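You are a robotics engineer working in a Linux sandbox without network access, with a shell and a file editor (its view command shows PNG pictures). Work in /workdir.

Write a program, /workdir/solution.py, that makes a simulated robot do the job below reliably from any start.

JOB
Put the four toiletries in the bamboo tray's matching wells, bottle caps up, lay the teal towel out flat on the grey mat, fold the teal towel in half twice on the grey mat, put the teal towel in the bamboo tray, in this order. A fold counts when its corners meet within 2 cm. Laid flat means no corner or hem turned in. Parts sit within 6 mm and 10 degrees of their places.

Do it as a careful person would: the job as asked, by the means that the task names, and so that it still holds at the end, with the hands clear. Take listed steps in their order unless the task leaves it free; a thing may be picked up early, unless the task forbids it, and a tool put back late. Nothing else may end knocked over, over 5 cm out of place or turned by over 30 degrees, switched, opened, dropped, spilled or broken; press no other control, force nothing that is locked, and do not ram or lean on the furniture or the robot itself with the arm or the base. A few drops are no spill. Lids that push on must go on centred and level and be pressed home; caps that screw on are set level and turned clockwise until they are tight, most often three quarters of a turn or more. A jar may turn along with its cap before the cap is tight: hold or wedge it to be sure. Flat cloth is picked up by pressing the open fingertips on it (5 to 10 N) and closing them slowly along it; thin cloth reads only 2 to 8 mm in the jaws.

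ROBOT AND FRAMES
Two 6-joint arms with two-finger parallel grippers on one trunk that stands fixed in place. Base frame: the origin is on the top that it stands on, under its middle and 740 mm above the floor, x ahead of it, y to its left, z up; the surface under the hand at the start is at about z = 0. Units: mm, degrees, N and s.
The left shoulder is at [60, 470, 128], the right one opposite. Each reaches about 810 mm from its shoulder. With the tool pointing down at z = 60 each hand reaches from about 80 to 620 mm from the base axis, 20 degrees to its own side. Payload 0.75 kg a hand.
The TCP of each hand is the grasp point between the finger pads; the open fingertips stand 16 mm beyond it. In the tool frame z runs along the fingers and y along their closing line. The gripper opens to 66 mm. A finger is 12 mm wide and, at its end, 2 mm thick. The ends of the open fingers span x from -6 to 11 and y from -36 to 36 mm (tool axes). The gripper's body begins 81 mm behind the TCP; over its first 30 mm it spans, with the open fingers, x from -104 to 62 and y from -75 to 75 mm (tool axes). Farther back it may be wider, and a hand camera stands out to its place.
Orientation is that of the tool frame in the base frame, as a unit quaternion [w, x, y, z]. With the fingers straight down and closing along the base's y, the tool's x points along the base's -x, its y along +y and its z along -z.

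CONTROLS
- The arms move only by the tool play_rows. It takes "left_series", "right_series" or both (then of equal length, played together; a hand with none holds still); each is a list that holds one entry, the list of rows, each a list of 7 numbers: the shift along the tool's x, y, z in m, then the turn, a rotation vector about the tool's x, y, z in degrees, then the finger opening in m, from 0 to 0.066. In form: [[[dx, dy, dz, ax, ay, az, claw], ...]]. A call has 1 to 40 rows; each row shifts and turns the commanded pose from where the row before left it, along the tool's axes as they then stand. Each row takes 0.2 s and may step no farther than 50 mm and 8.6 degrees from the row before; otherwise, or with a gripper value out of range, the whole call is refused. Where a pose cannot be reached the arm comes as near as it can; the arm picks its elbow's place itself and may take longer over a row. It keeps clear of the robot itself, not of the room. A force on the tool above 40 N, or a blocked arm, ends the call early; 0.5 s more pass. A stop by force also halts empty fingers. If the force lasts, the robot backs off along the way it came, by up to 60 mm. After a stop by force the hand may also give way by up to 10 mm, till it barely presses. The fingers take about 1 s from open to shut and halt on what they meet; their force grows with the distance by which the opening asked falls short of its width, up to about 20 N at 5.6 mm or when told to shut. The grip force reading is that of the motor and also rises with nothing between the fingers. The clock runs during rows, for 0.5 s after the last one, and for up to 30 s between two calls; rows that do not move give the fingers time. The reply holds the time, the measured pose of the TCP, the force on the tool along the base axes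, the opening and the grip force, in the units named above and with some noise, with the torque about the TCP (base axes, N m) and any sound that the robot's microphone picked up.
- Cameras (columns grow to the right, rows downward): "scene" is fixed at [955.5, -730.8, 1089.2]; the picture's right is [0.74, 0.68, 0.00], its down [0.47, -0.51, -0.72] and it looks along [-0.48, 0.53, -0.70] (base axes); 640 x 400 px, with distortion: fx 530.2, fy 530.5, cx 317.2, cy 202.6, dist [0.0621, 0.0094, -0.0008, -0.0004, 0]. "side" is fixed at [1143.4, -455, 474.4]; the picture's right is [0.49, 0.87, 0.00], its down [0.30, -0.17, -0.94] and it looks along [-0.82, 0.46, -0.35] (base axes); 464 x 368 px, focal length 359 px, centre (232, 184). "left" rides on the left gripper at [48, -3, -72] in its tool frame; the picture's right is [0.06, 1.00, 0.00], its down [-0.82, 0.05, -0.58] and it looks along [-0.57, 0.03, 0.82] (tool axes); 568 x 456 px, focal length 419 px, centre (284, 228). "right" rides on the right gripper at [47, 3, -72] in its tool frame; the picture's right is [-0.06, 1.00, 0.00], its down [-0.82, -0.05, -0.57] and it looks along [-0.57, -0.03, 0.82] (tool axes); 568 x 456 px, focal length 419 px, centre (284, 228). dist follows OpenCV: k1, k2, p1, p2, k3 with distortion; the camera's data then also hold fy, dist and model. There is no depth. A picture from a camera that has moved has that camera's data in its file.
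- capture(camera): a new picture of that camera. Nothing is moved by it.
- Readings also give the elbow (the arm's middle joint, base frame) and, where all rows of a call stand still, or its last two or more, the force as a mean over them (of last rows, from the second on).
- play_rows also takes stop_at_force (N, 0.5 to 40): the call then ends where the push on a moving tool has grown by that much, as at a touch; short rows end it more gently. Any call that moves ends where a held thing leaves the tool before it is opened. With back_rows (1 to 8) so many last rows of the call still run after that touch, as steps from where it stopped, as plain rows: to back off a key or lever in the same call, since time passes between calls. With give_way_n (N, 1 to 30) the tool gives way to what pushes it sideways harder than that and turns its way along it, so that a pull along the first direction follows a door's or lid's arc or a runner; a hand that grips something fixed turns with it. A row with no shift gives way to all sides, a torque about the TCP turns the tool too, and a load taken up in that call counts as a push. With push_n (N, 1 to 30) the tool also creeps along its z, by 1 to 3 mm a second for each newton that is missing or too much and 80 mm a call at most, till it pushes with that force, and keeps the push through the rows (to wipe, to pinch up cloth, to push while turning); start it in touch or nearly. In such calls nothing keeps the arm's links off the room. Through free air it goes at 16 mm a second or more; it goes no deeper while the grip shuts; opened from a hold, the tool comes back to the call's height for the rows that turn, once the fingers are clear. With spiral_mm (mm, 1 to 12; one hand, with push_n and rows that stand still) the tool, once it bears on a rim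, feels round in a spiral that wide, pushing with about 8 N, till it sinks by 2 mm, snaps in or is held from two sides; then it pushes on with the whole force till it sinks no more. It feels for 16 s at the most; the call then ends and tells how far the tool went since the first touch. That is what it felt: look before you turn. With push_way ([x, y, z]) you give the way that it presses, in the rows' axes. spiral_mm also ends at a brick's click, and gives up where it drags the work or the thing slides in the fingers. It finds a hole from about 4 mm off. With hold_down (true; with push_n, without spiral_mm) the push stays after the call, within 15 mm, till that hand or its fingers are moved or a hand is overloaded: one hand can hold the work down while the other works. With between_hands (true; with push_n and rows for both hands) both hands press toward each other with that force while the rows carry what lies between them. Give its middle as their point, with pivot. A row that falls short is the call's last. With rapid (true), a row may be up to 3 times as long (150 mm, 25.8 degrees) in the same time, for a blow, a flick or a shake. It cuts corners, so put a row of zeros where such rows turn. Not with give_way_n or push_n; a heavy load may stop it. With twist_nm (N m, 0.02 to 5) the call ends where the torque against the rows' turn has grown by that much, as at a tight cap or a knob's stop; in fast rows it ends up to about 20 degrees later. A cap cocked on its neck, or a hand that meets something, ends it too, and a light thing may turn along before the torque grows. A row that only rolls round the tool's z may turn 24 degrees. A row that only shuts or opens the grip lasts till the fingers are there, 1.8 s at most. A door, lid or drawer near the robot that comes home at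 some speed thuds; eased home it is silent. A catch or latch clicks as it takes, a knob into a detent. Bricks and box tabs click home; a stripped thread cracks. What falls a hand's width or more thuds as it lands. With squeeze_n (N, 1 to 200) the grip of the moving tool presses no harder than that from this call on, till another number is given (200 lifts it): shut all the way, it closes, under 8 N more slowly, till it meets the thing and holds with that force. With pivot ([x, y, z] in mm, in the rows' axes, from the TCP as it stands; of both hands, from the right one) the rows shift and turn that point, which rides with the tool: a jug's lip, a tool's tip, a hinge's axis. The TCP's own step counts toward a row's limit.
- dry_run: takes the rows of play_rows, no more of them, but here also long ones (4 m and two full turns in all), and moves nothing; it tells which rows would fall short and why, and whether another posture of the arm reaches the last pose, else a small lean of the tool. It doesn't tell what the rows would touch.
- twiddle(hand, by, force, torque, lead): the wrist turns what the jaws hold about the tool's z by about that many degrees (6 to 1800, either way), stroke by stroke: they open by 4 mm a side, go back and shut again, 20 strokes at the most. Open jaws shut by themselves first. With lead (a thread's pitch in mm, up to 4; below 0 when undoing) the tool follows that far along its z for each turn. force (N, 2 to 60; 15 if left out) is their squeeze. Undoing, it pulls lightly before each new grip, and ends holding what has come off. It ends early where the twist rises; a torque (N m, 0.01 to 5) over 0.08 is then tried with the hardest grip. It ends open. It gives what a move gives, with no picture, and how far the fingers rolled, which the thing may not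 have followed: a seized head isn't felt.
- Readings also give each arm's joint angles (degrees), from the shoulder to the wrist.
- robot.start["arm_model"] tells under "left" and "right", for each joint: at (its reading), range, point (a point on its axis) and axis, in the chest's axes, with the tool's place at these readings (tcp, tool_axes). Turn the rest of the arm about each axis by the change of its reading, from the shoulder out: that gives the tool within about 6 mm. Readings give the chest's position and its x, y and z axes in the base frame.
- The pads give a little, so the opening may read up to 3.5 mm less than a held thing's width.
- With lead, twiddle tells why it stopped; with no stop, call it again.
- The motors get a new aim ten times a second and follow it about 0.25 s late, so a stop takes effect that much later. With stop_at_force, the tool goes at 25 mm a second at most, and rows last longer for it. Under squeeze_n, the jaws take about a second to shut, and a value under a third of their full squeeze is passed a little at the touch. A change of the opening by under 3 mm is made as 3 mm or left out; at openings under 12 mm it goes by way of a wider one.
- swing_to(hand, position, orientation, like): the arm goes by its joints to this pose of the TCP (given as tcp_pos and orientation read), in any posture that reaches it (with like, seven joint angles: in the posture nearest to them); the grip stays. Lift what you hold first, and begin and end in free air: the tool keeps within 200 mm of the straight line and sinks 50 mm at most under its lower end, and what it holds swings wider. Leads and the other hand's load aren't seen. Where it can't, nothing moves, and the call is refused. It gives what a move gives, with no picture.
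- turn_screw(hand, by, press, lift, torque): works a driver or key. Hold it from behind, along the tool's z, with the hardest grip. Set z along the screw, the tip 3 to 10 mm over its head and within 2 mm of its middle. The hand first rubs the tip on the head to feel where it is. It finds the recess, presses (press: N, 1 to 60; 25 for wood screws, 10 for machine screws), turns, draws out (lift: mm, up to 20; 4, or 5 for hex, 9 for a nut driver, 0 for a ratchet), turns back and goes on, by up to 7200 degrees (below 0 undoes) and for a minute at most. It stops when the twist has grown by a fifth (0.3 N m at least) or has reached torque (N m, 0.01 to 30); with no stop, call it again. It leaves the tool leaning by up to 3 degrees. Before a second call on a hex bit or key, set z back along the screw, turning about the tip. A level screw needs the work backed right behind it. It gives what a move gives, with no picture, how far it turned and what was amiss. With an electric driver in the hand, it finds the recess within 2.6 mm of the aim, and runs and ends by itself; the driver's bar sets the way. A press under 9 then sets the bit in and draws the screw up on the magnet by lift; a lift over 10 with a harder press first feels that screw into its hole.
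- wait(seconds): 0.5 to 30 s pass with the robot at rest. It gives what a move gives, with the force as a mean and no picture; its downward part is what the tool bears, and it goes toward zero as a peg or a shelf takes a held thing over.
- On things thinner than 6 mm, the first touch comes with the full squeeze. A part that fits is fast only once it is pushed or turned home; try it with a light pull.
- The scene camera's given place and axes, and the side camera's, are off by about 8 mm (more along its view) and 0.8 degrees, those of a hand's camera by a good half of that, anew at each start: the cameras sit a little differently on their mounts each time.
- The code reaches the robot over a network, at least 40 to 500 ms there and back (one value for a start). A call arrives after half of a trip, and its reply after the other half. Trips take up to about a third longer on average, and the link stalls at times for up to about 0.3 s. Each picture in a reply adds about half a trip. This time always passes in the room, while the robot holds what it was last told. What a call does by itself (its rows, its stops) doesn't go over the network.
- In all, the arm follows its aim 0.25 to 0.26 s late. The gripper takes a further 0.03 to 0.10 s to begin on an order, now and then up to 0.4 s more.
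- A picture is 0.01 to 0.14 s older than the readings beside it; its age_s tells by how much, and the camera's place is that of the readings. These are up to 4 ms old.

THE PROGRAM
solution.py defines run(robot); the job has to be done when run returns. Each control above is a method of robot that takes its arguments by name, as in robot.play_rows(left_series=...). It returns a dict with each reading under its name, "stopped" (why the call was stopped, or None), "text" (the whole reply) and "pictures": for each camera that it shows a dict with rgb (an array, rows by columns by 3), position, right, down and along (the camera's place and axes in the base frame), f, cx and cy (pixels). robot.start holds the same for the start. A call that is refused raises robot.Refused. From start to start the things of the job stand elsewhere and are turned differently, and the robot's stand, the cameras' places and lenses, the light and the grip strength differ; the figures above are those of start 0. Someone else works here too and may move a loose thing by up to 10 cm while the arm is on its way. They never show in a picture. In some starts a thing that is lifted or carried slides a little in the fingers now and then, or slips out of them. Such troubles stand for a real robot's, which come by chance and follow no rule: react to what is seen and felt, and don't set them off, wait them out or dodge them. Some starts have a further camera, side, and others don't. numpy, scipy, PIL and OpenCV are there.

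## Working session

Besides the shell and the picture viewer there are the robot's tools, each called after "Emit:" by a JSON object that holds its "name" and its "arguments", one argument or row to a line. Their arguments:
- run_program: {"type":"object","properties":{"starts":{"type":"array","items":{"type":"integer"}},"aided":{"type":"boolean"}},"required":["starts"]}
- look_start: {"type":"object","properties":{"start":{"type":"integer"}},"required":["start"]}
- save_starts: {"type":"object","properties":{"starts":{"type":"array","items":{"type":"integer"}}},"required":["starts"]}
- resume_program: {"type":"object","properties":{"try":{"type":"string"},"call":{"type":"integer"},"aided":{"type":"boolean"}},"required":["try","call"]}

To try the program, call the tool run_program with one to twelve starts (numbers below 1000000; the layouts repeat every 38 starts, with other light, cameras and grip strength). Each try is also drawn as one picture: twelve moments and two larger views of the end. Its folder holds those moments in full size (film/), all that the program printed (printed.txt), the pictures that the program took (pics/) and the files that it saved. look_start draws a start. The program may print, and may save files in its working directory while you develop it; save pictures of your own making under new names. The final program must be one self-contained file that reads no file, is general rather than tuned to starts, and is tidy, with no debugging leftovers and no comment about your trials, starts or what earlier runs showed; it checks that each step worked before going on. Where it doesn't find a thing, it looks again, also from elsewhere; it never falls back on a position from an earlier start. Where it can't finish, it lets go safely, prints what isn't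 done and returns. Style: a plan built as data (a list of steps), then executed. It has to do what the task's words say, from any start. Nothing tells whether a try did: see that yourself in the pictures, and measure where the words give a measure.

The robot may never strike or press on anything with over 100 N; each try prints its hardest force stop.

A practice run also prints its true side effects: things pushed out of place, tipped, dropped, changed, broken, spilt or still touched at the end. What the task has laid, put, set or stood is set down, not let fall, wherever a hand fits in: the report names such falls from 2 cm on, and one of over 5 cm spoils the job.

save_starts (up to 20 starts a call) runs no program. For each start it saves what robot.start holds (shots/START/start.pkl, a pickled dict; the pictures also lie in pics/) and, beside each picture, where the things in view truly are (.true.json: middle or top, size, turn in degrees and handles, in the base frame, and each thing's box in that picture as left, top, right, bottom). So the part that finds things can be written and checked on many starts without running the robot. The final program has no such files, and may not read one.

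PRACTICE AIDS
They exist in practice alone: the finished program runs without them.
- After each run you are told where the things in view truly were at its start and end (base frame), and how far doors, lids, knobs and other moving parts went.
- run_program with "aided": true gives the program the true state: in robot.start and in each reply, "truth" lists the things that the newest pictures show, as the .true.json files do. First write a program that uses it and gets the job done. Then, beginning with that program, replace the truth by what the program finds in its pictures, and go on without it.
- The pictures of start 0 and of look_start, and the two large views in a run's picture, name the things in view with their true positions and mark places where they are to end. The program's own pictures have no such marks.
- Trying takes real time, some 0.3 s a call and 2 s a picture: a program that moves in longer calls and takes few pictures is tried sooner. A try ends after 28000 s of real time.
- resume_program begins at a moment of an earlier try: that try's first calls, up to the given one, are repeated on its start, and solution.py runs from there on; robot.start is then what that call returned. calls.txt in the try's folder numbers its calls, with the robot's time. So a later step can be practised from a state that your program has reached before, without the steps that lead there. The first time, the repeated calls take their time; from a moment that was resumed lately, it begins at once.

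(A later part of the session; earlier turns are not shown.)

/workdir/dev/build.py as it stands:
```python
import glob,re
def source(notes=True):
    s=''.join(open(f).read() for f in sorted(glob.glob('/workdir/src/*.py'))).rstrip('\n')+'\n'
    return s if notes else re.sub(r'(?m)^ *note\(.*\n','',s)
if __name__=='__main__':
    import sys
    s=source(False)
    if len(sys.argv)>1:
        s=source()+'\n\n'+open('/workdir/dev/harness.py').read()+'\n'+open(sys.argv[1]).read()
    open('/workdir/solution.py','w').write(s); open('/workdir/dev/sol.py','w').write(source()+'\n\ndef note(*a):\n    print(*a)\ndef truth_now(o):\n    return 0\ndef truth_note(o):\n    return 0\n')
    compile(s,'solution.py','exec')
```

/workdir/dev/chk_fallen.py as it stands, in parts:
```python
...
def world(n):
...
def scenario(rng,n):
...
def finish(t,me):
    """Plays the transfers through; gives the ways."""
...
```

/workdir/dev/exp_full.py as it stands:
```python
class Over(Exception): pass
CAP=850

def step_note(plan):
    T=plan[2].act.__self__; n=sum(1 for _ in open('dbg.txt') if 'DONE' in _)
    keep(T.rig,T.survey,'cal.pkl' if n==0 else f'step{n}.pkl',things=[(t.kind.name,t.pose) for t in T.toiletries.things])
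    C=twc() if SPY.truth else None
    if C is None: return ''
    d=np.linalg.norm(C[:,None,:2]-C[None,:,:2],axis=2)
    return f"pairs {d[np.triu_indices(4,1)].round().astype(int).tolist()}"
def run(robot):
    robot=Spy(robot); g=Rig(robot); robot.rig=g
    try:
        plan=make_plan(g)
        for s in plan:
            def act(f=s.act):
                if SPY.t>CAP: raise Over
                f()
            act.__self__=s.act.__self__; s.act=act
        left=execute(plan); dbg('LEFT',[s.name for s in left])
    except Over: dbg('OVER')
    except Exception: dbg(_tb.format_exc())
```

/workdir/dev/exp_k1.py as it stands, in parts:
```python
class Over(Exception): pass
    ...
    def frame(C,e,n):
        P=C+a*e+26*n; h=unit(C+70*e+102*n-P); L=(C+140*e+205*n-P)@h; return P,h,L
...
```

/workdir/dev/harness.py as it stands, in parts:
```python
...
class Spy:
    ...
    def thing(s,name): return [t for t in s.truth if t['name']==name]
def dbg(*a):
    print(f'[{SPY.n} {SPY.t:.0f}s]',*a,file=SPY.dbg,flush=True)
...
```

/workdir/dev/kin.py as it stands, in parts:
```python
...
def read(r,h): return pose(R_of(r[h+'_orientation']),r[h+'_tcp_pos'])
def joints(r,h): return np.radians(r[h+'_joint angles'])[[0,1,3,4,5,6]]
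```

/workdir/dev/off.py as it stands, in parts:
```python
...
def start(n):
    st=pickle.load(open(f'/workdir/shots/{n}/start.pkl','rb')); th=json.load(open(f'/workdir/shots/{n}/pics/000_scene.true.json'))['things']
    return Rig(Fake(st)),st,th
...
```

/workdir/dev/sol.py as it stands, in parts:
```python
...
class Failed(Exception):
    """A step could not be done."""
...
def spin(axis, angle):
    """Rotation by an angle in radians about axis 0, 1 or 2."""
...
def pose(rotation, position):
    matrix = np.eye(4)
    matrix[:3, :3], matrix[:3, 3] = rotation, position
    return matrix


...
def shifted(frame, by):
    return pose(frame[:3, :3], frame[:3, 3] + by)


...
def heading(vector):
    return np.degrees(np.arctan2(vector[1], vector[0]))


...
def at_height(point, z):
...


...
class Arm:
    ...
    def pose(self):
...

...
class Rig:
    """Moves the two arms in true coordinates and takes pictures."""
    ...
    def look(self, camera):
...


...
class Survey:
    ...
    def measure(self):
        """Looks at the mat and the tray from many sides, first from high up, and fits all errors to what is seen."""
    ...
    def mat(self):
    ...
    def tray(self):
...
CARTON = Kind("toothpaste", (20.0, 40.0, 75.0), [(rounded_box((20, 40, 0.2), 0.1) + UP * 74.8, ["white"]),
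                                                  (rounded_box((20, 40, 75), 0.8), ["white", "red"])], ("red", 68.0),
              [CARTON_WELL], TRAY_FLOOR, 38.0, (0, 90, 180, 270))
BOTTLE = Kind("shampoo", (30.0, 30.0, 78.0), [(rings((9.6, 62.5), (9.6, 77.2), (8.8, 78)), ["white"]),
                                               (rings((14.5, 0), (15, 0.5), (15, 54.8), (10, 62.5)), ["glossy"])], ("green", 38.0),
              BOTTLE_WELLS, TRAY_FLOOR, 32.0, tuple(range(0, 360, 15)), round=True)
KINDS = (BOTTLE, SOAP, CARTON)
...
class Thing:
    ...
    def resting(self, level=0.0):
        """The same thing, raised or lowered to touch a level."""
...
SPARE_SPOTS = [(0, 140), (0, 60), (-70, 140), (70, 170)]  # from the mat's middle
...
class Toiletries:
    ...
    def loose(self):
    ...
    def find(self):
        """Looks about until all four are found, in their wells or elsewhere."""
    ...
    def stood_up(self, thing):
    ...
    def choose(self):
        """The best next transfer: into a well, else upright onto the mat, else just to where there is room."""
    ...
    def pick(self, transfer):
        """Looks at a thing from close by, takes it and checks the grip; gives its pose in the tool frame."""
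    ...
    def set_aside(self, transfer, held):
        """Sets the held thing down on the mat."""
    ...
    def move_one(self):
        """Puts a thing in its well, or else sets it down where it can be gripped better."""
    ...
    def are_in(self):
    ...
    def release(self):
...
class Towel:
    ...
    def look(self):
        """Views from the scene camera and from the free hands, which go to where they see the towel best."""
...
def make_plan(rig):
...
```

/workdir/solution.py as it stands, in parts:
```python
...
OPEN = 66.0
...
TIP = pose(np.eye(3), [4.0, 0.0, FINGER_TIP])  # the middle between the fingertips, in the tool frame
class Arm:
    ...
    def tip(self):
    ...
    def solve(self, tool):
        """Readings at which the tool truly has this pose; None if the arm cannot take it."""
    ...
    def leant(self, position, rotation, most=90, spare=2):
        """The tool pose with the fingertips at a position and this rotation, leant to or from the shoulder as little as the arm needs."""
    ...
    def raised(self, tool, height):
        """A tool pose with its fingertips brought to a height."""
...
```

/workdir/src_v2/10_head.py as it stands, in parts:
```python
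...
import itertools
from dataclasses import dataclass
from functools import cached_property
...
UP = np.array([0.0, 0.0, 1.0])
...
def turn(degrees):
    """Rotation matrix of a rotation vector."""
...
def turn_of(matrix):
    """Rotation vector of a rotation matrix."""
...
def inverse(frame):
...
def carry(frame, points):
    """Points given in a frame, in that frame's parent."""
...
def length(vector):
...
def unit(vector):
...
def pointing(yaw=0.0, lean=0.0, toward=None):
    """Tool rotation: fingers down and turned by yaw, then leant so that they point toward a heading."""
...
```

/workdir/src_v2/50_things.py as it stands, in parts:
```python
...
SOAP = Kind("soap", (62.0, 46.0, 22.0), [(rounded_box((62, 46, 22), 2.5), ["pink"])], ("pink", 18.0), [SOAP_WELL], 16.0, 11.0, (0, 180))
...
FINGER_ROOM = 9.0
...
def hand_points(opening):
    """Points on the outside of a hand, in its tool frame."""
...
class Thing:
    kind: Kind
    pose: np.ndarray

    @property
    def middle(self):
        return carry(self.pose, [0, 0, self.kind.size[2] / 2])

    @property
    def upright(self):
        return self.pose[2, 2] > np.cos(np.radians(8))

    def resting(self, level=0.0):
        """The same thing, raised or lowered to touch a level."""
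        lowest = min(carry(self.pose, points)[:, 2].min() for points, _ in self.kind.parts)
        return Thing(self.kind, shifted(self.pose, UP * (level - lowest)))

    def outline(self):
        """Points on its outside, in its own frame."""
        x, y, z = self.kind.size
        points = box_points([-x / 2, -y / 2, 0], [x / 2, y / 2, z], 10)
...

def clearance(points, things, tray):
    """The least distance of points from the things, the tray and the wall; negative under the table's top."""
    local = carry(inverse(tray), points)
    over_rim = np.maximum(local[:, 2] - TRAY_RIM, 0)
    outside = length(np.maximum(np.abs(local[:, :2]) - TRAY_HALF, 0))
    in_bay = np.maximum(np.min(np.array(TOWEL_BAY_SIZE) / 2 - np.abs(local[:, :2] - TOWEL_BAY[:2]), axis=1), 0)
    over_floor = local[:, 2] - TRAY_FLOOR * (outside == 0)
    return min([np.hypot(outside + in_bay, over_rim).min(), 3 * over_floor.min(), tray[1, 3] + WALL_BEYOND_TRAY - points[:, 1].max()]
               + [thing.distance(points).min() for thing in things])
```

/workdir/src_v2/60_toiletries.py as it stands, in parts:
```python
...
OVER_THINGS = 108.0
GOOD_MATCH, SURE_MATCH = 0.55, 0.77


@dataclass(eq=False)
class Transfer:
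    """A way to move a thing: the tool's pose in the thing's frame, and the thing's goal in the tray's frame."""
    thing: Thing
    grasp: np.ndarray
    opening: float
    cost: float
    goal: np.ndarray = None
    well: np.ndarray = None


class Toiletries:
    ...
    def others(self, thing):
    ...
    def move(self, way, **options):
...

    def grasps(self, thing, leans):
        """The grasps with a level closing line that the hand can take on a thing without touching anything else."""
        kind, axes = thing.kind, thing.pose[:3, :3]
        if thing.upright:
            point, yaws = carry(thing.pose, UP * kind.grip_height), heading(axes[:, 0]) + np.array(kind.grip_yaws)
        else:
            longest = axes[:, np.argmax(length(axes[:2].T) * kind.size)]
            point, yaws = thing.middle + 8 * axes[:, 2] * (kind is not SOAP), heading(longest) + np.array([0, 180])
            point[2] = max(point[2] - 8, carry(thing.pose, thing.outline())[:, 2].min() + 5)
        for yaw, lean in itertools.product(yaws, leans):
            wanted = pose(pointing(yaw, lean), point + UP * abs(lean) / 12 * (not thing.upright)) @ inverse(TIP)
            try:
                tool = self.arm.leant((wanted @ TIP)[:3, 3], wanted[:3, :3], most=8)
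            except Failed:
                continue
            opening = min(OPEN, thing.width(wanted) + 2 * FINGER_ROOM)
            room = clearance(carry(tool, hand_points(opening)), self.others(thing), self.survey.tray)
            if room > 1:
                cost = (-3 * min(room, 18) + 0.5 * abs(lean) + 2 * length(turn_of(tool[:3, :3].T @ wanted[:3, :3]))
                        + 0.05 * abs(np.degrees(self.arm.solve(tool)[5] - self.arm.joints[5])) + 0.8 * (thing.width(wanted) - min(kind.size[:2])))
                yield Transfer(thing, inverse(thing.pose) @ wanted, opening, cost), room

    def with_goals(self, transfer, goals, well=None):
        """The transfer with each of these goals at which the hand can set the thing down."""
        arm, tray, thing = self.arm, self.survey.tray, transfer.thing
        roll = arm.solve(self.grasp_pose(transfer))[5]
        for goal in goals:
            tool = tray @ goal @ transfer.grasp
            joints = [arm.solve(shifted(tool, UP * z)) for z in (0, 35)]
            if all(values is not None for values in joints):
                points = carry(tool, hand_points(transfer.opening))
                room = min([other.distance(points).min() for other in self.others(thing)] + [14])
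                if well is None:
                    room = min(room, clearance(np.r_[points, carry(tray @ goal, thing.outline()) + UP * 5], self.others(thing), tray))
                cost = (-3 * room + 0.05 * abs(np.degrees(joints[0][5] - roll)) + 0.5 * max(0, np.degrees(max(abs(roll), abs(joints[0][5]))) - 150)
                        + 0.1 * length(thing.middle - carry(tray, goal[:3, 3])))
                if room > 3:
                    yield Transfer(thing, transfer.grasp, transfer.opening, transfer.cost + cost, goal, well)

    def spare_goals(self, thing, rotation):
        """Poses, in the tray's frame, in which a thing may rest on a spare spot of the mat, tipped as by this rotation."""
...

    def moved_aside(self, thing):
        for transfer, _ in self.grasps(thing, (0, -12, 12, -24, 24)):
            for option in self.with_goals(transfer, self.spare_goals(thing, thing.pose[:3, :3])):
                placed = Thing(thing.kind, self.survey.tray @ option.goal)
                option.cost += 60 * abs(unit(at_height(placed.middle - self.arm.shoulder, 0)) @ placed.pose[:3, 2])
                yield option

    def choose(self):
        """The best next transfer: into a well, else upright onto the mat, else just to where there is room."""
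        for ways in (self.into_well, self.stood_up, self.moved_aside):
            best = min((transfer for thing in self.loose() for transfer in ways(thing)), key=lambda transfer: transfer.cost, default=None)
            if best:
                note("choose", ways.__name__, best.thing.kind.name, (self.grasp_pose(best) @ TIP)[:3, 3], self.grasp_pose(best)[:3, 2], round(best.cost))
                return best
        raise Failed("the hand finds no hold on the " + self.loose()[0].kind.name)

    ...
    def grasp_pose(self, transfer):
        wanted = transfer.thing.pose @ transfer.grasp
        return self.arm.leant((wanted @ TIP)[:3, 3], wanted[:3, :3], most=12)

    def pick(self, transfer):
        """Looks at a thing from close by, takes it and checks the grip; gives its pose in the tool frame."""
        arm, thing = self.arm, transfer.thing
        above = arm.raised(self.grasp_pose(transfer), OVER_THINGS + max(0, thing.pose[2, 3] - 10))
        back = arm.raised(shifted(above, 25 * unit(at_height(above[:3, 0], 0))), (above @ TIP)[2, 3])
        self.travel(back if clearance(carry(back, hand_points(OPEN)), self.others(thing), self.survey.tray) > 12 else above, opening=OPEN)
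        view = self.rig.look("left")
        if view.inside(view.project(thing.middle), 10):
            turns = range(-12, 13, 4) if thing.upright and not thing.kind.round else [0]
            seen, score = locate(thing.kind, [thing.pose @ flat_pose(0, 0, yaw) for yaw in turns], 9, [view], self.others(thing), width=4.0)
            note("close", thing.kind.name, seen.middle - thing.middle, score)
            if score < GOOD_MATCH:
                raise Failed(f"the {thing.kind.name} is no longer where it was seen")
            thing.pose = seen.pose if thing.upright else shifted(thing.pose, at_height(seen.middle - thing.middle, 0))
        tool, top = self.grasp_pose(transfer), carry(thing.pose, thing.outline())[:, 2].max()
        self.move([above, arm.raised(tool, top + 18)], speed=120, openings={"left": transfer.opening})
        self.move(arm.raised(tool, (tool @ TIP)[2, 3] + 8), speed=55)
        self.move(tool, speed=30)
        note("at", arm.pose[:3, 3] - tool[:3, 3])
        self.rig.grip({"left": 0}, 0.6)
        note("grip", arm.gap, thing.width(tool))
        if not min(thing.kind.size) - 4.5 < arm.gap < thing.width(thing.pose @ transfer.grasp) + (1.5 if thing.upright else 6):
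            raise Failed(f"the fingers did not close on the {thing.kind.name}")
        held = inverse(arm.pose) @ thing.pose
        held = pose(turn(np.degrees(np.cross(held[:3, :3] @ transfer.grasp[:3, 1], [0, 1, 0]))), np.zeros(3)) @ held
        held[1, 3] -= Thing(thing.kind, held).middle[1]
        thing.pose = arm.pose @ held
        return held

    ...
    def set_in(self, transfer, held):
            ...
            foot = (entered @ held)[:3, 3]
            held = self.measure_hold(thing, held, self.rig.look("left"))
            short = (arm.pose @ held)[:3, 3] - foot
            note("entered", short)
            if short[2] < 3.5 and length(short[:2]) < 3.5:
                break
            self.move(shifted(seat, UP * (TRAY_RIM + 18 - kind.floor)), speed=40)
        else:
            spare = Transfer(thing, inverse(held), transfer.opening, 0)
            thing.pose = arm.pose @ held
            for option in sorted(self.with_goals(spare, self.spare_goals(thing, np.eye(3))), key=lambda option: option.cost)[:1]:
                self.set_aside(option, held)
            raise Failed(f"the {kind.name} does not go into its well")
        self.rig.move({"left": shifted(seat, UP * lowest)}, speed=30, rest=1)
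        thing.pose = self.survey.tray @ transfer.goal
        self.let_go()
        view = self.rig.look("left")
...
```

```bash
cd /workdir; cat > /tmp/why2.py <<'E'
import sys; sys.path.insert(0,'/workdir/dev')
from chk_fallen import *
i=146; rng=np.random.default_rng(i); t,me=scenario(rng,i%38)
print(t.survey.mat_place)
for _ in range(3):
    tr=t.choose(); me.pose=t.survey.tray@tr.goal; print(me.middle,heading(me.pose[:3,2]),tr.cost,len(list(t.stood_up(me))))
# where can a lying bottle be stood up?
for n in (0,16,24,28,2,18):
  t=world(n); sv=t.survey; me=next(x for x in t.things if x.kind is BOTTLE); seat=[Thing(k,sv.tray@pose(np.eye(3),at_height(w,k.floor))) for k in KINDS for w in k.wells][1:]
  t.things=[me]+seat; print(n,sv.mat_place)
  for sx,sy in SPARE_SPOTS:
    row=''
    for yaw in range(0,360,30):
        x=Thing(BOTTLE,pose(spin(2,np.radians(yaw))@spin(1,np.pi/2),np.zeros(3))).resting(); me.pose=shifted(x.pose,sv.mat[:3,3]+[sx,sy,0]-at_height(x.middle,0))
        row+='#' if next(t.stood_up(me),None) else '.'
    print('  ',sx,sy,row,round(heading(me.middle-t.arm.shoulder)))
E
timeout 550 python3 /tmp/why2.py; grep -l "left the tool" runs/*/printed.txt runs/*/dbg.txt 2>/dev/null | wc -l;  grep -h -B3 "STOP.*left the tool" runs/0[23]*/dbg.txt | grep "grip " | wc -l
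```

```text
[435.  20.   0.]
[365. 160.  15.] 40.433970888037344 -28.90468767288 0
[365. 160.  15.] 40.433970888037344 -85.5586067026385 0
[365. 160.  15.] 40.433970888037344 -85.5586067026385 0
0 [385. -30.   0.]
   0 140 ############ -48
   0 60 #########... -54
   -70 140 ###.######## -55
   70 170 ####.####### -40
16 [435. -30.   0.]
   0 140 ############ -44
   0 60 .#######.... -50
   -70 140 ###..####### -50
   70 170 .###.####... -37
24 [435. -80.   0.]
   0 140 .########... -48
   0 60 ..######.... -53
   -70 140 ###..####### -53
   70 170 ..##.####... -40
28 [385.  20.   0.]
   0 140 ############ -44
   0 60 ############ -50
   -70 140 ###..####### -51
   70 170 ####.####### -35
2 [385. -30.   0.]
   0 140 ############ -48
   0 60 #########... -54
   -70 140 ###.######## -55
   70 170 ####.####### -40
18 [435.  20.   0.]
   0 140 ############ -40
   0 60 ##########.. -46
   -70 140 ###..####### -45
   70 170 ####.######. -32
119
1
```

```bash
cd /workdir; python3 - <<'E'
p='src/60_toiletries.py'; s=open(p).read()
def rep(a,b):
    global s
    assert s.count(a)==1,(a,s.count(a)); s=s.replace(a,b)
rep('''GOOD_MATCH, SURE_MATCH = 0.55, 0.77
''','''GOOD_MATCH, SURE_MATCH = 0.55, 0.77
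# Manners of grasping: the turn from the usual yaw, the tilt of the closing line, and the room that each finger is given.
PLAIN = [(0, 0, FINGER_ROOM)]
AWKWARD = list(itertools.product((0, 90), (0, -12, 12, -21, 21, -29, 29), (7.0, 4.0)))
''')
rep('''    """A way to move a thing: the tool's pose in the thing's frame, and the thing's goal in the tray's frame."""
    thing: Thing
    grasp: np.ndarray
''','''    """A way to move a thing: the tool's pose in the thing's frame as it closes and as it holds, and the thing's goal in the tray's frame."""
    thing: Thing
    approach: np.ndarray
    grasp: np.ndarray
''')
a=s.index('    def grasps(self'); b=s.index('    def with_goals(')
s=s[:a]+'''    def grasps(self, thing, leans, manners=PLAIN):
        """The grasps that the hand can take on a thing without touching anything else."""
        kind, axes = thing.kind, thing.pose[:3, :3]
        if thing.upright:
            point, yaws = carry(thing.pose, UP * kind.grip_height), heading(axes[:, 0]) + np.array(kind.grip_yaws)
        else:
            longest = axes[:, np.argmax(length(axes[:2].T) * kind.size)]
            point, yaws = thing.middle + 8 * axes[:, 2] * (kind is not SOAP), heading(longest) + np.array([0, 180])
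            point[2] = max(point[2] - 8, thing.ground + 5)
        most_tilt = 0 if thing.middle[2] - thing.ground > 25 else 30 if kind.round else 12
        for yaw, lean, (turned, tilt, finger_room) in itertools.product(yaws, leans, manners):
            level = pose(pointing(yaw + turned, lean), point + UP * abs(lean) / 12 * (not thing.upright)) @ inverse(TIP)
            width = thing.width(level)
            opening = min(OPEN, width + 2 * finger_room)
            if abs(tilt) > most_tilt or opening < width + 3:
                continue
            wanted = thing.tilted(level, tilt, opening) if tilt else level
            try:
                tool = self.arm.leant((wanted @ TIP)[:3, 3], wanted[:3, :3], most=8)
            except Failed:
                continue
            room = clearance(carry(tool, hand_points(opening)), self.others(thing), self.survey.tray)
            if room > 1:
                cost = (-3 * min(room, 18) + 0.5 * (abs(lean) + abs(tilt)) + 2 * length(turn_of(tool[:3, :3].T @ wanted[:3, :3]))
                        + 0.05 * abs(np.degrees(self.arm.solve(tool)[5] - self.arm.joints[5])) + 0.8 * (width - min(kind.size[:2]))
                        + 2 * (width + 2 * FINGER_ROOM - opening))
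                yield Transfer(thing, inverse(thing.pose) @ wanted, inverse(thing.pose) @ level, opening, cost), room

'''+s[b:]
rep('yield Transfer(thing, transfer.grasp, transfer.opening, transfer.cost + cost, goal, well)','yield replace(transfer, cost=transfer.cost + cost, goal=goal, well=well)')
a=s.index('    def moved_aside(self'); b=s.index('    def choose(')
s=s[:a]+'''    def moved_aside(self, thing, leans=(0, -12, 12, -24, 24), manners=PLAIN):
        transfers = sorted((transfer for transfer, _ in self.grasps(thing, leans, manners)), key=lambda transfer: transfer.cost)[:12]
        goals = [goal for goal in self.spare_goals(thing, thing.pose[:3, :3])
                 if transfers and (thing.upright or any(self.stood_up(Thing(thing.kind, self.survey.tray @ goal))))]
        for option in (option for transfer in transfers for option in self.with_goals(transfer, goals)):
            placed = Thing(thing.kind, self.survey.tray @ option.goal)
            option.cost += 60 * abs(unit(at_height(placed.middle - self.arm.shoulder, 0)) @ placed.pose[:3, 2])
            yield option

    def worked_free(self, thing):
        """Transfers for a thing that lies close to the tray, to the wall or to the end of the arm's reach."""
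        return self.moved_aside(thing, (0, -12, 12, -24, 24, -36, 36), AWKWARD)

'''+s[b:]
rep('(self.into_well, self.stood_up, self.moved_aside):','(self.into_well, self.stood_up, self.moved_aside, self.worked_free):')
rep('''        wanted = transfer.thing.pose @ transfer.grasp
''','''        wanted = transfer.thing.pose @ transfer.approach
''')
rep('''        self.move([above, arm.raised(tool, top + 18)], speed=120, openings={"left": transfer.opening})
        self.move(arm.raised(tool, (tool @ TIP)[2, 3] + 8), speed=55)
''','''        tip, line = (tool @ TIP)[:3, 3], (thing.pose @ transfer.approach)[:3, 1]
        rise = (UP - line[2] * line) / (1 - line[2] ** 2)  # the fingers come down square to their closing line
        self.move([above, arm.leant(tip + (top + 18 - tip[2]) * rise, tool[:3, :3])], speed=120, openings={"left": transfer.opening})
        self.move(arm.leant(tip + 8 * rise, tool[:3, :3]), speed=55)
''')
rep('thing.width(thing.pose @ transfer.grasp) + (1.5','thing.width(thing.pose @ transfer.approach) + (1.5')
rep('spare = Transfer(thing, inverse(held), transfer.opening, 0)','spare = Transfer(thing, inverse(held), inverse(held), transfer.opening, 0)')
open(p,'w').write(s)

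p='src/50_things.py'; s=open(p).read()
rep('''    def resting(self, level=0.0):
        """The same thing, raised or lowered to touch a level."""
        lowest = min(carry(self.pose, points)[:, 2].min() for points, _ in self.kind.parts)
        return Thing(self.kind, shifted(self.pose, UP * (level - lowest)))
''','''    @property
    def ground(self):
        """The height of its lowest point."""
        return min(carry(self.pose, points)[:, 2].min() for points, _ in self.kind.parts)

    def resting(self, level=0.0):
        """The same thing, raised or lowered to touch a level."""
        return Thing(self.kind, shifted(self.pose, UP * (level - self.ground)))
''')
rep('''

def clearance(''','''
    def tilted(self, tool, tilt, opening):
        """A tool's pose turned round the thing, so that one finger stands lower, and drawn back until that one clears the ground."""
        rotation, pivot = turn(tilt * np.cross(tool[:3, 1], UP)), at_height((tool @ TIP)[:3, 3], self.middle[2])
        tool = pose(rotation, pivot - rotation @ pivot) @ tool
        return shifted(tool, rotation[:, 2] / rotation[2, 2] * max(0, self.ground + 1.5 - carry(tool, hand_points(opening))[:, 2].min()))


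def clearance(''')
open(p,'w').write(s)
p='src/10_head.py'; s=open(p).read()
rep('from dataclasses import dataclass','from dataclasses import dataclass, replace')
open(p,'w').write(s)
E
python3 dev/build.py; python3 dev/lint.py; cp sol_v2.py solution.py
cat > /tmp/why.py <<'E'
import sys; sys.path.insert(0,'/workdir/dev')
from chk_fallen import *
def show(t,me):
    try: tr=t.choose()
    except Failed: return 'none'
    T=t.grasp_pose(tr); return f"{tr.thing is me} tip {(T@TIP)[:3,3]} z {T[:3,2].round(2).tolist()} line tilt {np.degrees(np.arcsin(T[2,1])):.0f} open {tr.opening:.0f} room {clearance(carry(T,hand_points(tr.opening)),t.others(tr.thing),t.survey.tray):.1f}"
if __name__=='__main__':
  for i in map(int,sys.argv[1:]):
    rng=np.random.default_rng(i); t,me=scenario(rng,i%38); p0=me.pose.copy(); ok,log=finish(t,me); me.pose=p0
    print(i,ok,me.kind.name,me.middle.round(),'axis',round(heading(me.pose[:3,0 if me.kind is SOAP else 2])),'tray',t.survey.tray_place[:2],log[-4:],'\n     ',show(t,me),flush=True)
E
(timeout 550 python3 /tmp/why.py 20 39 104 122 134 137 139 146 148 > /tmp/f1.txt & timeout 550 python3 /tmp/why.py 163 171 193 200 205 218 219 249 > /tmp/f2.txt; wait); cat /tmp/f1.txt /tmp/f2.txt
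```

```text
undefined set()
2049 lines
20 True shampoo [594. 532.  15.] axis 36 tray [388. 310.] [('sh', 'in', 0.3), ('sh*', 'aside', 4.3), ('sh*', 'up', 0.3), ('sh*', 'in', 0.3)] 
      True tip [600.3 537.   12.4] z [0.14, 0.5, -0.85] line tilt 21 open 44 room 4.5
39 True shampoo [429. 603.  15.] axis 54 tray [338. 360.] [('so', 'in', 0.0), ('sh*', 'aside', 5.4), ('sh*', 'up', 0.3), ('sh*', 'in', 0.3)] 
      True tip [432.7 610.   12.4] z [-0.03, 0.52, -0.85] line tilt -21 open 44 room 4.5
104 True shampoo [504. 474.  15.] axis -95 tray [338. 410.] [('so', 'in', 0.0), ('sh*', 'aside', 5.6), ('sh*', 'up', 0.4), ('sh*', 'in', 0.3)] 
      True tip [501.8 466.    7.2] z [-0.21, 0.02, -0.98] line tilt 12 open 44 room 4.0
122 True shampoo [548. 347.  15.] axis -82 tray [388. 310.] [('sh*', 'aside', 4.5), ('sh*', 'up', 0.3), ('sh*', 'in', 0.3)] 
      True tip [547.2 339.3  11.3] z [-0.38, 0.16, -0.91] line tilt 21 open 44 room 1.7
134 True shampoo [547. 445.  15.] axis -90 tray [388. 310.] [('so', 'in', 0.0), ('sh*', 'aside', 4.7), ('sh*', 'up', 0.2), ('sh*', 'in', 0.3)] 
      True tip [546.1 436.8  13.1] z [-0.48, -0.0, -0.87] line tilt 29 open 44 room 2.3
137 True toothpaste [459. 273.  16.] axis 171 tray [388. 310.] [('sh', 'in', 0.4), ('to*', 'aside', 4.9), ('to*', 'up', 0.3), ('to*', 'in', 0.0)] 
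      True tip [451.5 273.7  13.5] z [-0.03, -0.21, -0.98] line tilt -12 open 54 room 1.8
139 False toothpaste [492. 556.  20.] axis 31 tray [388. 310.] [('so', 'in', 0.0)] 
      none
146 True shampoo [601. 566.  15.] axis 40 tray [388. 410.] [('sh*', 'aside', 6.4), ('sh*', 'up', 0.4), ('sh*', 'in', 0.4)] 
      True tip [606.6 570.7   9. ] z [0.31, 0.26, -0.91] line tilt 0 open 48 room 19.7
148 True soap [551. 209.  11.] axis -129 tray [388. 360.] [('sh', 'in', 0.5), ('sh', 'in', 0.1), ('so*', 'up', 0.8), ('so*', 'in', 0.0)] 
      True tip [551.4 208.6  11. ] z [0.0, 0.0, -1.0] line tilt 0 open 66 room 33.0
163 False toothpaste [473. 417.  16.] axis -179 tray [388. 310.] [('sh', 'in', 0.6), ('sh', 'in', 0.3)] 
      none
171 True shampoo [347. 631.  15.] axis 141 tray [338. 410.] [('to', 'in', 0.0), ('sh*', 'aside', 5.5), ('sh*', 'up', 0.4), ('sh*', 'in', 0.3)] 
      True tip [340.9 637.3  13.1] z [0.3, 0.38, -0.87] line tilt 29 open 44 room 4.5
193 True shampoo [467. 572.  15.] axis 174 tray [338. 360.] [('to', 'in', 0.0), ('sh*', 'aside', 5.8), ('sh*', 'up', 0.4), ('sh*', 'in', 0.3)] 
      True tip [459.2 574.4   7.2] z [0.02, 0.21, -0.98] line tilt 12 open 44 room 6.6
200 True soap [503. 394.  11.] axis 98 tray [338. 360.] [('to', 'in', 0.0), ('so*', 'up', 0.7), ('so*', 'in', 0.0)] 
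      True tip [503.1 394.2  11. ] z [-0.21, -0.03, -0.98] line tilt -0 open 66 room 19.2
205 True shampoo [520. 602.  15.] axis 167 tray [338. 360.] [('to', 'in', 0.0), ('sh*', 'aside', 5.8), ('sh*', 'up', 0.4), ('sh*', 'in', 0.3)] 
      True tip [512.  604.9  13.1] z [0.11, 0.47, -0.87] line tilt 29 open 44 room 4.5
218 True shampoo [499. 529.  15.] axis 75 tray [338. 410.] [('to', 'in', 0.0), ('sh*', 'aside', 6.1), ('sh*', 'up', 0.3), ('sh*', 'in', 0.3)] 
      True tip [500.1 537.   13.1] z [-0.47, 0.13, -0.87] line tilt 29 open 44 room 4.5
219 True soap [556. 217.  11.] axis -107 tray [388. 310.] [('sh', 'in', 0.4), ('sh', 'in', 0.2), ('so*', 'up', 0.6), ('so*', 'in', 0.0)] 
      True tip [556.1 216.5  11. ] z [0.0, 0.0, -1.0] line tilt 0 open 66 room 12.5
249 True shampoo [548. 569.  15.] axis 5 tray [388. 360.] [('so', 'in', 0.0), ('sh*', 'aside', 5.7), ('sh*', 'up', 0.4), ('sh*', 'in', 0.4)] 
      True tip [555.6 571.1   7.2] z [-0.02, 0.21, -0.98] line tilt 12 open 44 room 6.6
```

```bash
cd /workdir; cat dev/exp_full.py; echo ------; cat dev/exp_r1.py; echo -----; cat dev/exp_t2.py | head -60; cat dev/brief.py
```

```text
CAP=850

def step_note(plan):
    T=plan[2].act.__self__; n=sum(1 for _ in open('dbg.txt') if 'DONE' in _)
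    keep(T.rig,T.survey,'cal.pkl' if n==0 else f'step{n}.pkl',things=[(t.kind.name,t.pose) for t in T.toiletries.things])
    C=twc() if SPY.truth else None
    if C is None: return ''
    d=np.linalg.norm(C[:,None,:2]-C[None,:,:2],axis=2)
    return f"pairs {d[np.triu_indices(4,1)].round().astype(int).tolist()}"
def run(robot):
    robot=Spy(robot); g=Rig(robot); robot.rig=g
    try:
        plan=make_plan(g)
        for s in plan:
            def act(f=s.act):
                if SPY.t>CAP: raise Over
                f()
            act.__self__=s.act.__self__; s.act=act
        left=execute(plan); dbg('LEFT',[s.name for s in left])
    except Over: dbg('OVER')
    except Exception: dbg(_tb.format_exc())
------
def run(robot):
    robot=Spy(robot); t=robot.start['time_s']
    try:
        g,sv,_=restore(robot,'/workdir/runs/029_start17/cal.pkl'); T=Towel(g,sv); H=T.hands; a=g.arms['left']; b=g.arms['right']; a.opening=66; b.opening=66
        def state(tag):
            g.look('scene'); g.look('left'); dbg(tag,a.tip[:3,3],'top',tw()['top_z'],np.array(tw()['own_corners']).astype(int).tolist(),'F',SPY.last['left_wrist_force'],'gap',b.gap)
            return tw()['top_z']<100
        def go(p,speed=150,R=pointing()): return g.move({'left':a.leant(p,R)},speed=speed,rest=1)
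        g.move({'right':H.rest('right')})
        go([380,-20,330]); go([380,-60,250]); go([380,170,30]); state('laid')
        o=Outline([g.look('scene'),g.look('right')]); c=max(o.corners(widest=160),key=lambda c:length(c.point-a.tip[:3,3])); dbg('corner',c.point)
        H.holds['left']=0
        H.check_holds=lambda:None
        H.take({'right':corner_pinch(c)})
        way=unit(at_height(a.tip[:3,3]-b.tip[:3,3],0)); p=b.tip[:3,3].copy(); q=a.tip[:3,3].copy()
        for k in range(1,9):
            r=g.move({'right':b.leant(p-30*k*way+[0,0,20],b.pose[:3,:3]),'left':a.leant(q+[0,0,20*k],pointing())},speed=60,rest=1)
            state(f'pull {k} {r} {length(a.tip[:3,3]-b.tip[:3,3]):.0f}')
            if r: break
    except Exception: dbg(_tb.format_exc())
-----
def run(robot):
    robot=Spy(robot); g=Rig(robot); robot.rig=g
    try:
        sv=survey_table(g); keep(g,sv,'cal.pkl'); M=sv.mat[:3,3]
        g.move({'right':pose(pointing(0,0),M+[-90,-300,250])},rest=1); g.look('right')
        Toiletries(g,sv).put_all_in()
        keep(g,sv)
    except Exception: dbg(_tb.format_exc())
import sys,re
for run in sys.argv[1:]:
    out=[]
    for l in open(run+'/dbg.txt'):
        t=re.sub(r'^\[\d+ \d+s\] ','',l.strip())
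        if t.startswith('look'): out.append('|'+t.split()[2] if len(t.split())>2 else '|')
        elif t.startswith('MOVE'): out.append(t[5:].replace(' ',''))
        elif t.startswith('gaps'): out.append('('+t[5:]+')')
        elif t.startswith('FAILED'): out.append('!'+t[7:50])
        elif t.startswith('END_YAW'): out.append(t[:12])
        elif t.startswith('KEPT') and 'cal' not in t: out.append(t)
        elif t.startswith('STOP') and 'held thing' not in t: out.append(t[:70])
        elif 'Error' in t: out.append(t)
    print(run[9:],' '.join(out))
```

```bash
cd /workdir; cat > dev/exp_a1.py <<'E'
def lay_down(T,th):
    opts=[]
    for tr,_ in T.grasps(th,(-34,34,-42,42,-50,50)):
        line=(th.pose@tr.grasp)[:3,1]
        if th.kind is CARTON and th.width(th.pose@tr.grasp)<30: continue
        for s in (90,-90):
            opts+=list(T.with_goals(tr,T.spare_goals(th,turn(s*line)@th.pose[:3,:3])[:12]))
        if len(opts)>20: break
    o=min(opts,key=lambda o:o.cost); T.set_aside(o,T.pick(o))
def put_at(T,th,R,p):
    x=Thing(th.kind,pose(R,np.zeros(3))).resting(); x=Thing(th.kind,shifted(x.pose,at_height(p,0)-at_height(x.middle,0)))
    keepers=T.things; T.things=T.others(th)
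    dbg('plain grasps there',len(list(T.grasps(x,(0,-12,12,-24,24)))))
    aw=sorted((t for t,_ in T.grasps(x,(0,-12,12,-24,24,-36,36),AWKWARD)),key=lambda t:t.cost); T.things=keepers
    for w in aw[:6]:
        level=x.pose@w.grasp; W=x.pose@w.approach
        for tr,_ in T.grasps(th,(0,-12,12,-24,24,-36,36),[(0,0,9.),(90,0,9.)]):
            if length(turn_of(tr.grasp[:3,:3].T@w.grasp[:3,:3]))<3 or (abs(tr.grasp[2,2]-w.grasp[2,2])<.02 and abs(tr.grasp[2,0]-w.grasp[2,0])<.02 and abs(th.width(th.pose@tr.grasp)-x.width(level))<2):
                G=pose(W[:3,:3]@tr.grasp[:3,:3].T,np.zeros(3)); y=Thing(th.kind,G); G=shifted(G,x.middle-y.middle)
                o=replace(tr,goal=inverse(T.survey.tray)@Thing(th.kind,G).resting().pose); 
                if T.arm.solve(T.survey.tray@o.goal@o.grasp) is None: continue
                T.set_aside(o,T.pick(o)); return
    raise Failed('cannot stage')
def tru(T,tag):
    T.rig.look('scene'); dbg(tag,[(t['name'][:4],t['centre'],t.get('tilt')) for t in SPY.truth if 'centre' in t and 'towel' not in t['name']])
def recover(T,kind,n):
    for _ in range(7):
        try:
            T.are_in()
            if sum(t.kind is kind for t in T.loose())<=n: dbg('RECOVERED'); return
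            old=T.loose; odd=[t for t in old() if t.kind is kind]; me=min(odd,key=lambda t:(t.upright,t.middle[1]))
            T.loose=lambda:[me]
            try: T.move_one()
            finally: del T.loose
        except Failed as e: dbg('FAILED',e); T.release()
    dbg('NOT RECOVERED')
def run(robot):
    robot=Spy(robot); g=Rig(robot); robot.rig=g
    try:
        plan=make_plan(g); T=plan[1].act.__self__; sv=T.survey; sv.measure(); T.find()
        tx,ty=sv.tray_place[:2]; mx=sv.mat_place[0]; lie=lambda a:spin(2,np.radians(a))@spin(1,np.pi/2)
        # soap and carton out of the way first
        for kind in (SOAP,CARTON): recover(T,kind,0)
        v=int(robot.start['left_tcp_pos'][0]*10)%2
        S=[(lie(90),[tx+135+22,ty+20]),(lie(10),[tx+90,ty+232])] if v else [(lie(65),[mx+180,170]),(lie(-90),[tx+135+24,ty+60])]
        for n,(R,p) in zip((1,0),S):
            try:
                T.are_in(); th=min((t for t in T.loose() if t.kind is BOTTLE),key=lambda t:length(t.middle[:2]-p))
                dbg('SCENARIO',p); lay_down(T,th); T.are_in(); th=next(t for t in T.things if not t.upright)
                put_at(T,th,R,p); tru(T,'staged'); T.stale=True
            except (Failed,ValueError,StopIteration) as e: dbg('STAGING FAILED',repr(e)); T.release()
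            recover(T,BOTTLE,n); tru(T,'after')
    except Exception: dbg(_tb.format_exc())
E
python3 dev/build.py dev/exp_a1.py
```

```text
(no output)
```

Emit:
{"name": "run_program", "arguments": {
  "starts": [1002,1003,1005,1008],
  "aided": true
}}

```text
start 1002: the program ran to its end; ended at 955 s after 477 calls; force stops 0; side effects: none; picture: runs/043_start1002/film.png
truly, at the start (base frame, mm): boxed soap middle [548.0, 263.0, 11.0], turned -179.0 degrees; toothpaste carton middle [512.0, 335.0, 38.0], turned -106.0 degrees; little shampoo bottle middle [569.0, 342.0, 39.0], turned -5.0 degrees; little shampoo bottle middle [540.0, 421.0, 39.0], turned -162.0 degrees; teal towel middle [420.0, -324.0, 20.0], its own corners [[441.0, -356.0, 2.0], [377.0, -429.0, 8.0], [354.0, -182.0, 3.0], [546.0, -299.0, 3.0]], 33% lying open; grey mat top [385.0, -30.0, 0.0], turned 90.0 degrees; bamboo tray top [338.0, 391.0, 6.0], turned 90.0 degrees; bamboo tray middle [338.0, 360.0, 12.0], turned 90.0 degrees
truly, at the end (base frame, mm): boxed soap middle [313.0, 34.0, 27.0], turned 58.0 degrees; toothpaste carton middle [251.0, 74.0, 44.0], turned -122.0 degrees; little shampoo bottle middle [154.0, 131.0, 45.0], turned -48.0 degrees; little shampoo bottle middle [459.0, 138.0, 15.0], turned 148.0 degrees; teal towel middle [420.0, -324.0, 20.0], its own corners [[441.0, -356.0, 2.0], [377.0, -429.0, 8.0], [354.0, -182.0, 3.0], [546.0, -299.0, 3.0]], 33% lying open; grey mat top [385.0, -30.0, 0.0], turned 90.0 degrees; bamboo tray top [312.0, 191.0, 6.0], turned 59.0 degrees; bamboo tray middle [296.0, 165.0, 12.0], turned 59.0 degrees

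start 1003: the program ran to its end; ended at 949 s after 526 calls; force stops 0; side effects: none; picture: runs/043_start1003/film.png
truly, at the start (base frame, mm): boxed soap middle [558.0, 245.0, 11.0], turned 129.0 degrees; toothpaste carton middle [535.0, 377.0, 38.0], turned -65.0 degrees; little shampoo bottle middle [541.0, 574.0, 39.0], turned -134.0 degrees; little shampoo bottle middle [551.0, 453.0, 39.0], turned -52.0 degrees; teal towel middle [368.0, -375.0, 20.0], its own corners [[407.0, -400.0, 3.0], [326.0, -482.0, 14.0], [319.0, -255.0, 3.0], [500.0, -320.0, 3.0]], 32% lying open; grey mat top [385.0, -30.0, 0.0], turned 90.0 degrees; bamboo tray top [338.0, 391.0, 6.0], turned 90.0 degrees; bamboo tray middle [338.0, 360.0, 12.0], turned 90.0 degrees
truly, at the end (base frame, mm): boxed soap middle [419.0, 260.0, 27.0], turned 90.0 degrees; toothpaste carton middle [343.0, 258.0, 44.0], turned -90.0 degrees; little shampoo bottle middle [386.0, 111.0, 39.0], turned -138.0 degrees; little shampoo bottle middle [315.0, 109.0, 39.0], turned 114.0 degrees; teal towel middle [368.0, -375.0, 20.0], its own corners [[407.0, -400.0, 3.0], [326.0, -482.0, 14.0], [319.0, -255.0, 3.0], [500.0, -320.0, 3.0]], 32% lying open; grey mat top [385.0, -30.0, 0.0], turned 90.0 degrees; bamboo tray top [333.0, 390.0, 6.0], turned 91.0 degrees; bamboo tray middle [333.0, 359.0, 12.0], turned 91.0 degrees

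start 1005: the program ran to its end; ended at 577 s after 304 calls; force stops 0; side effects: none; picture: runs/043_start1005/film.png
truly, at the start (base frame, mm): boxed soap middle [573.0, 166.0, 11.0], turned 67.0 degrees; toothpaste carton middle [598.0, 327.0, 38.0], turned -10.0 degrees; little shampoo bottle middle [593.0, 430.0, 39.0], turned -84.0 degrees; little shampoo bottle middle [615.0, 261.0, 39.0], turned -2.0 degrees; teal towel middle [383.0, -447.0, 20.0], its own corners [[409.0, -480.0, 3.0], [339.0, -554.0, 7.0], [323.0, -324.0, 3.0], [531.0, -405.0, 3.0]], 36% lying open; grey mat top [435.0, -80.0, 0.0], turned 90.0 degrees; bamboo tray top [388.0, 341.0, 6.0], turned 90.0 degrees; bamboo tray middle [388.0, 310.0, 12.0], turned 90.0 degrees
truly, at the end (base frame, mm): boxed soap middle [472.0, 209.0, 27.0], turned 90.0 degrees; toothpaste carton middle [396.0, 209.0, 44.0], turned -90.0 degrees; little shampoo bottle middle [343.0, 209.0, 45.0], turned -100.0 degrees; little shampoo bottle middle [286.0, 208.0, 45.0], turned -55.0 degrees; teal towel middle [383.0, -447.0, 20.0], its own corners [[409.0, -480.0, 3.0], [339.0, -554.0, 7.0], [323.0, -324.0, 3.0], [531.0, -405.0, 3.0]], 36% lying open; grey mat top [435.0, -80.0, 0.0], turned 90.0 degrees; bamboo tray top [388.0, 341.0, 6.0], turned 90.0 degrees; bamboo tray middle [388.0, 310.0, 12.0], turned 90.0 degrees

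start 1008: the program ran to its end; ended at 639 s after 353 calls; force stops 0; side effects: none; picture: runs/043_start1008/film.png
truly, at the start (base frame, mm): boxed soap middle [569.0, 210.0, 11.0], turned -12.0 degrees; toothpaste carton middle [573.0, 290.0, 38.0], turned 55.0 degrees; little shampoo bottle middle [591.0, 417.0, 39.0], turned 145.0 degrees; little shampoo bottle middle [561.0, 483.0, 39.0], turned 151.0 degrees; teal towel middle [461.0, -415.0, 21.0], its own corners [[496.0, -434.0, 3.0], [441.0, -525.0, 9.0], [397.0, -298.0, 3.0], [582.0, -345.0, 3.0]], 31% lying open; grey mat top [435.0, -80.0, 0.0], turned 90.0 degrees; bamboo tray top [388.0, 341.0, 6.0], turned 90.0 degrees; bamboo tray middle [388.0, 310.0, 12.0], turned 90.0 degrees
truly, at the end (base frame, mm): boxed soap middle [472.0, 208.0, 27.0], turned -90.0 degrees; toothpaste carton middle [397.0, 210.0, 44.0], turned 90.0 degrees; little shampoo bottle middle [286.0, 208.0, 45.0], turned 124.0 degrees; little shampoo bottle middle [343.0, 208.0, 45.0], turned 49.0 degrees; teal towel middle [461.0, -415.0, 21.0], its own corners [[496.0, -434.0, 3.0], [441.0, -525.0, 9.0], [397.0, -298.0, 3.0], [582.0, -345.0, 3.0]], 31% lying open; grey mat top [435.0, -80.0, 0.0], turned 90.0 degrees; bamboo tray top [388.0, 341.0, 6.0], turned 90.0 degrees; bamboo tray middle [388.0, 310.0, 12.0], turned 90.0 degrees
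```

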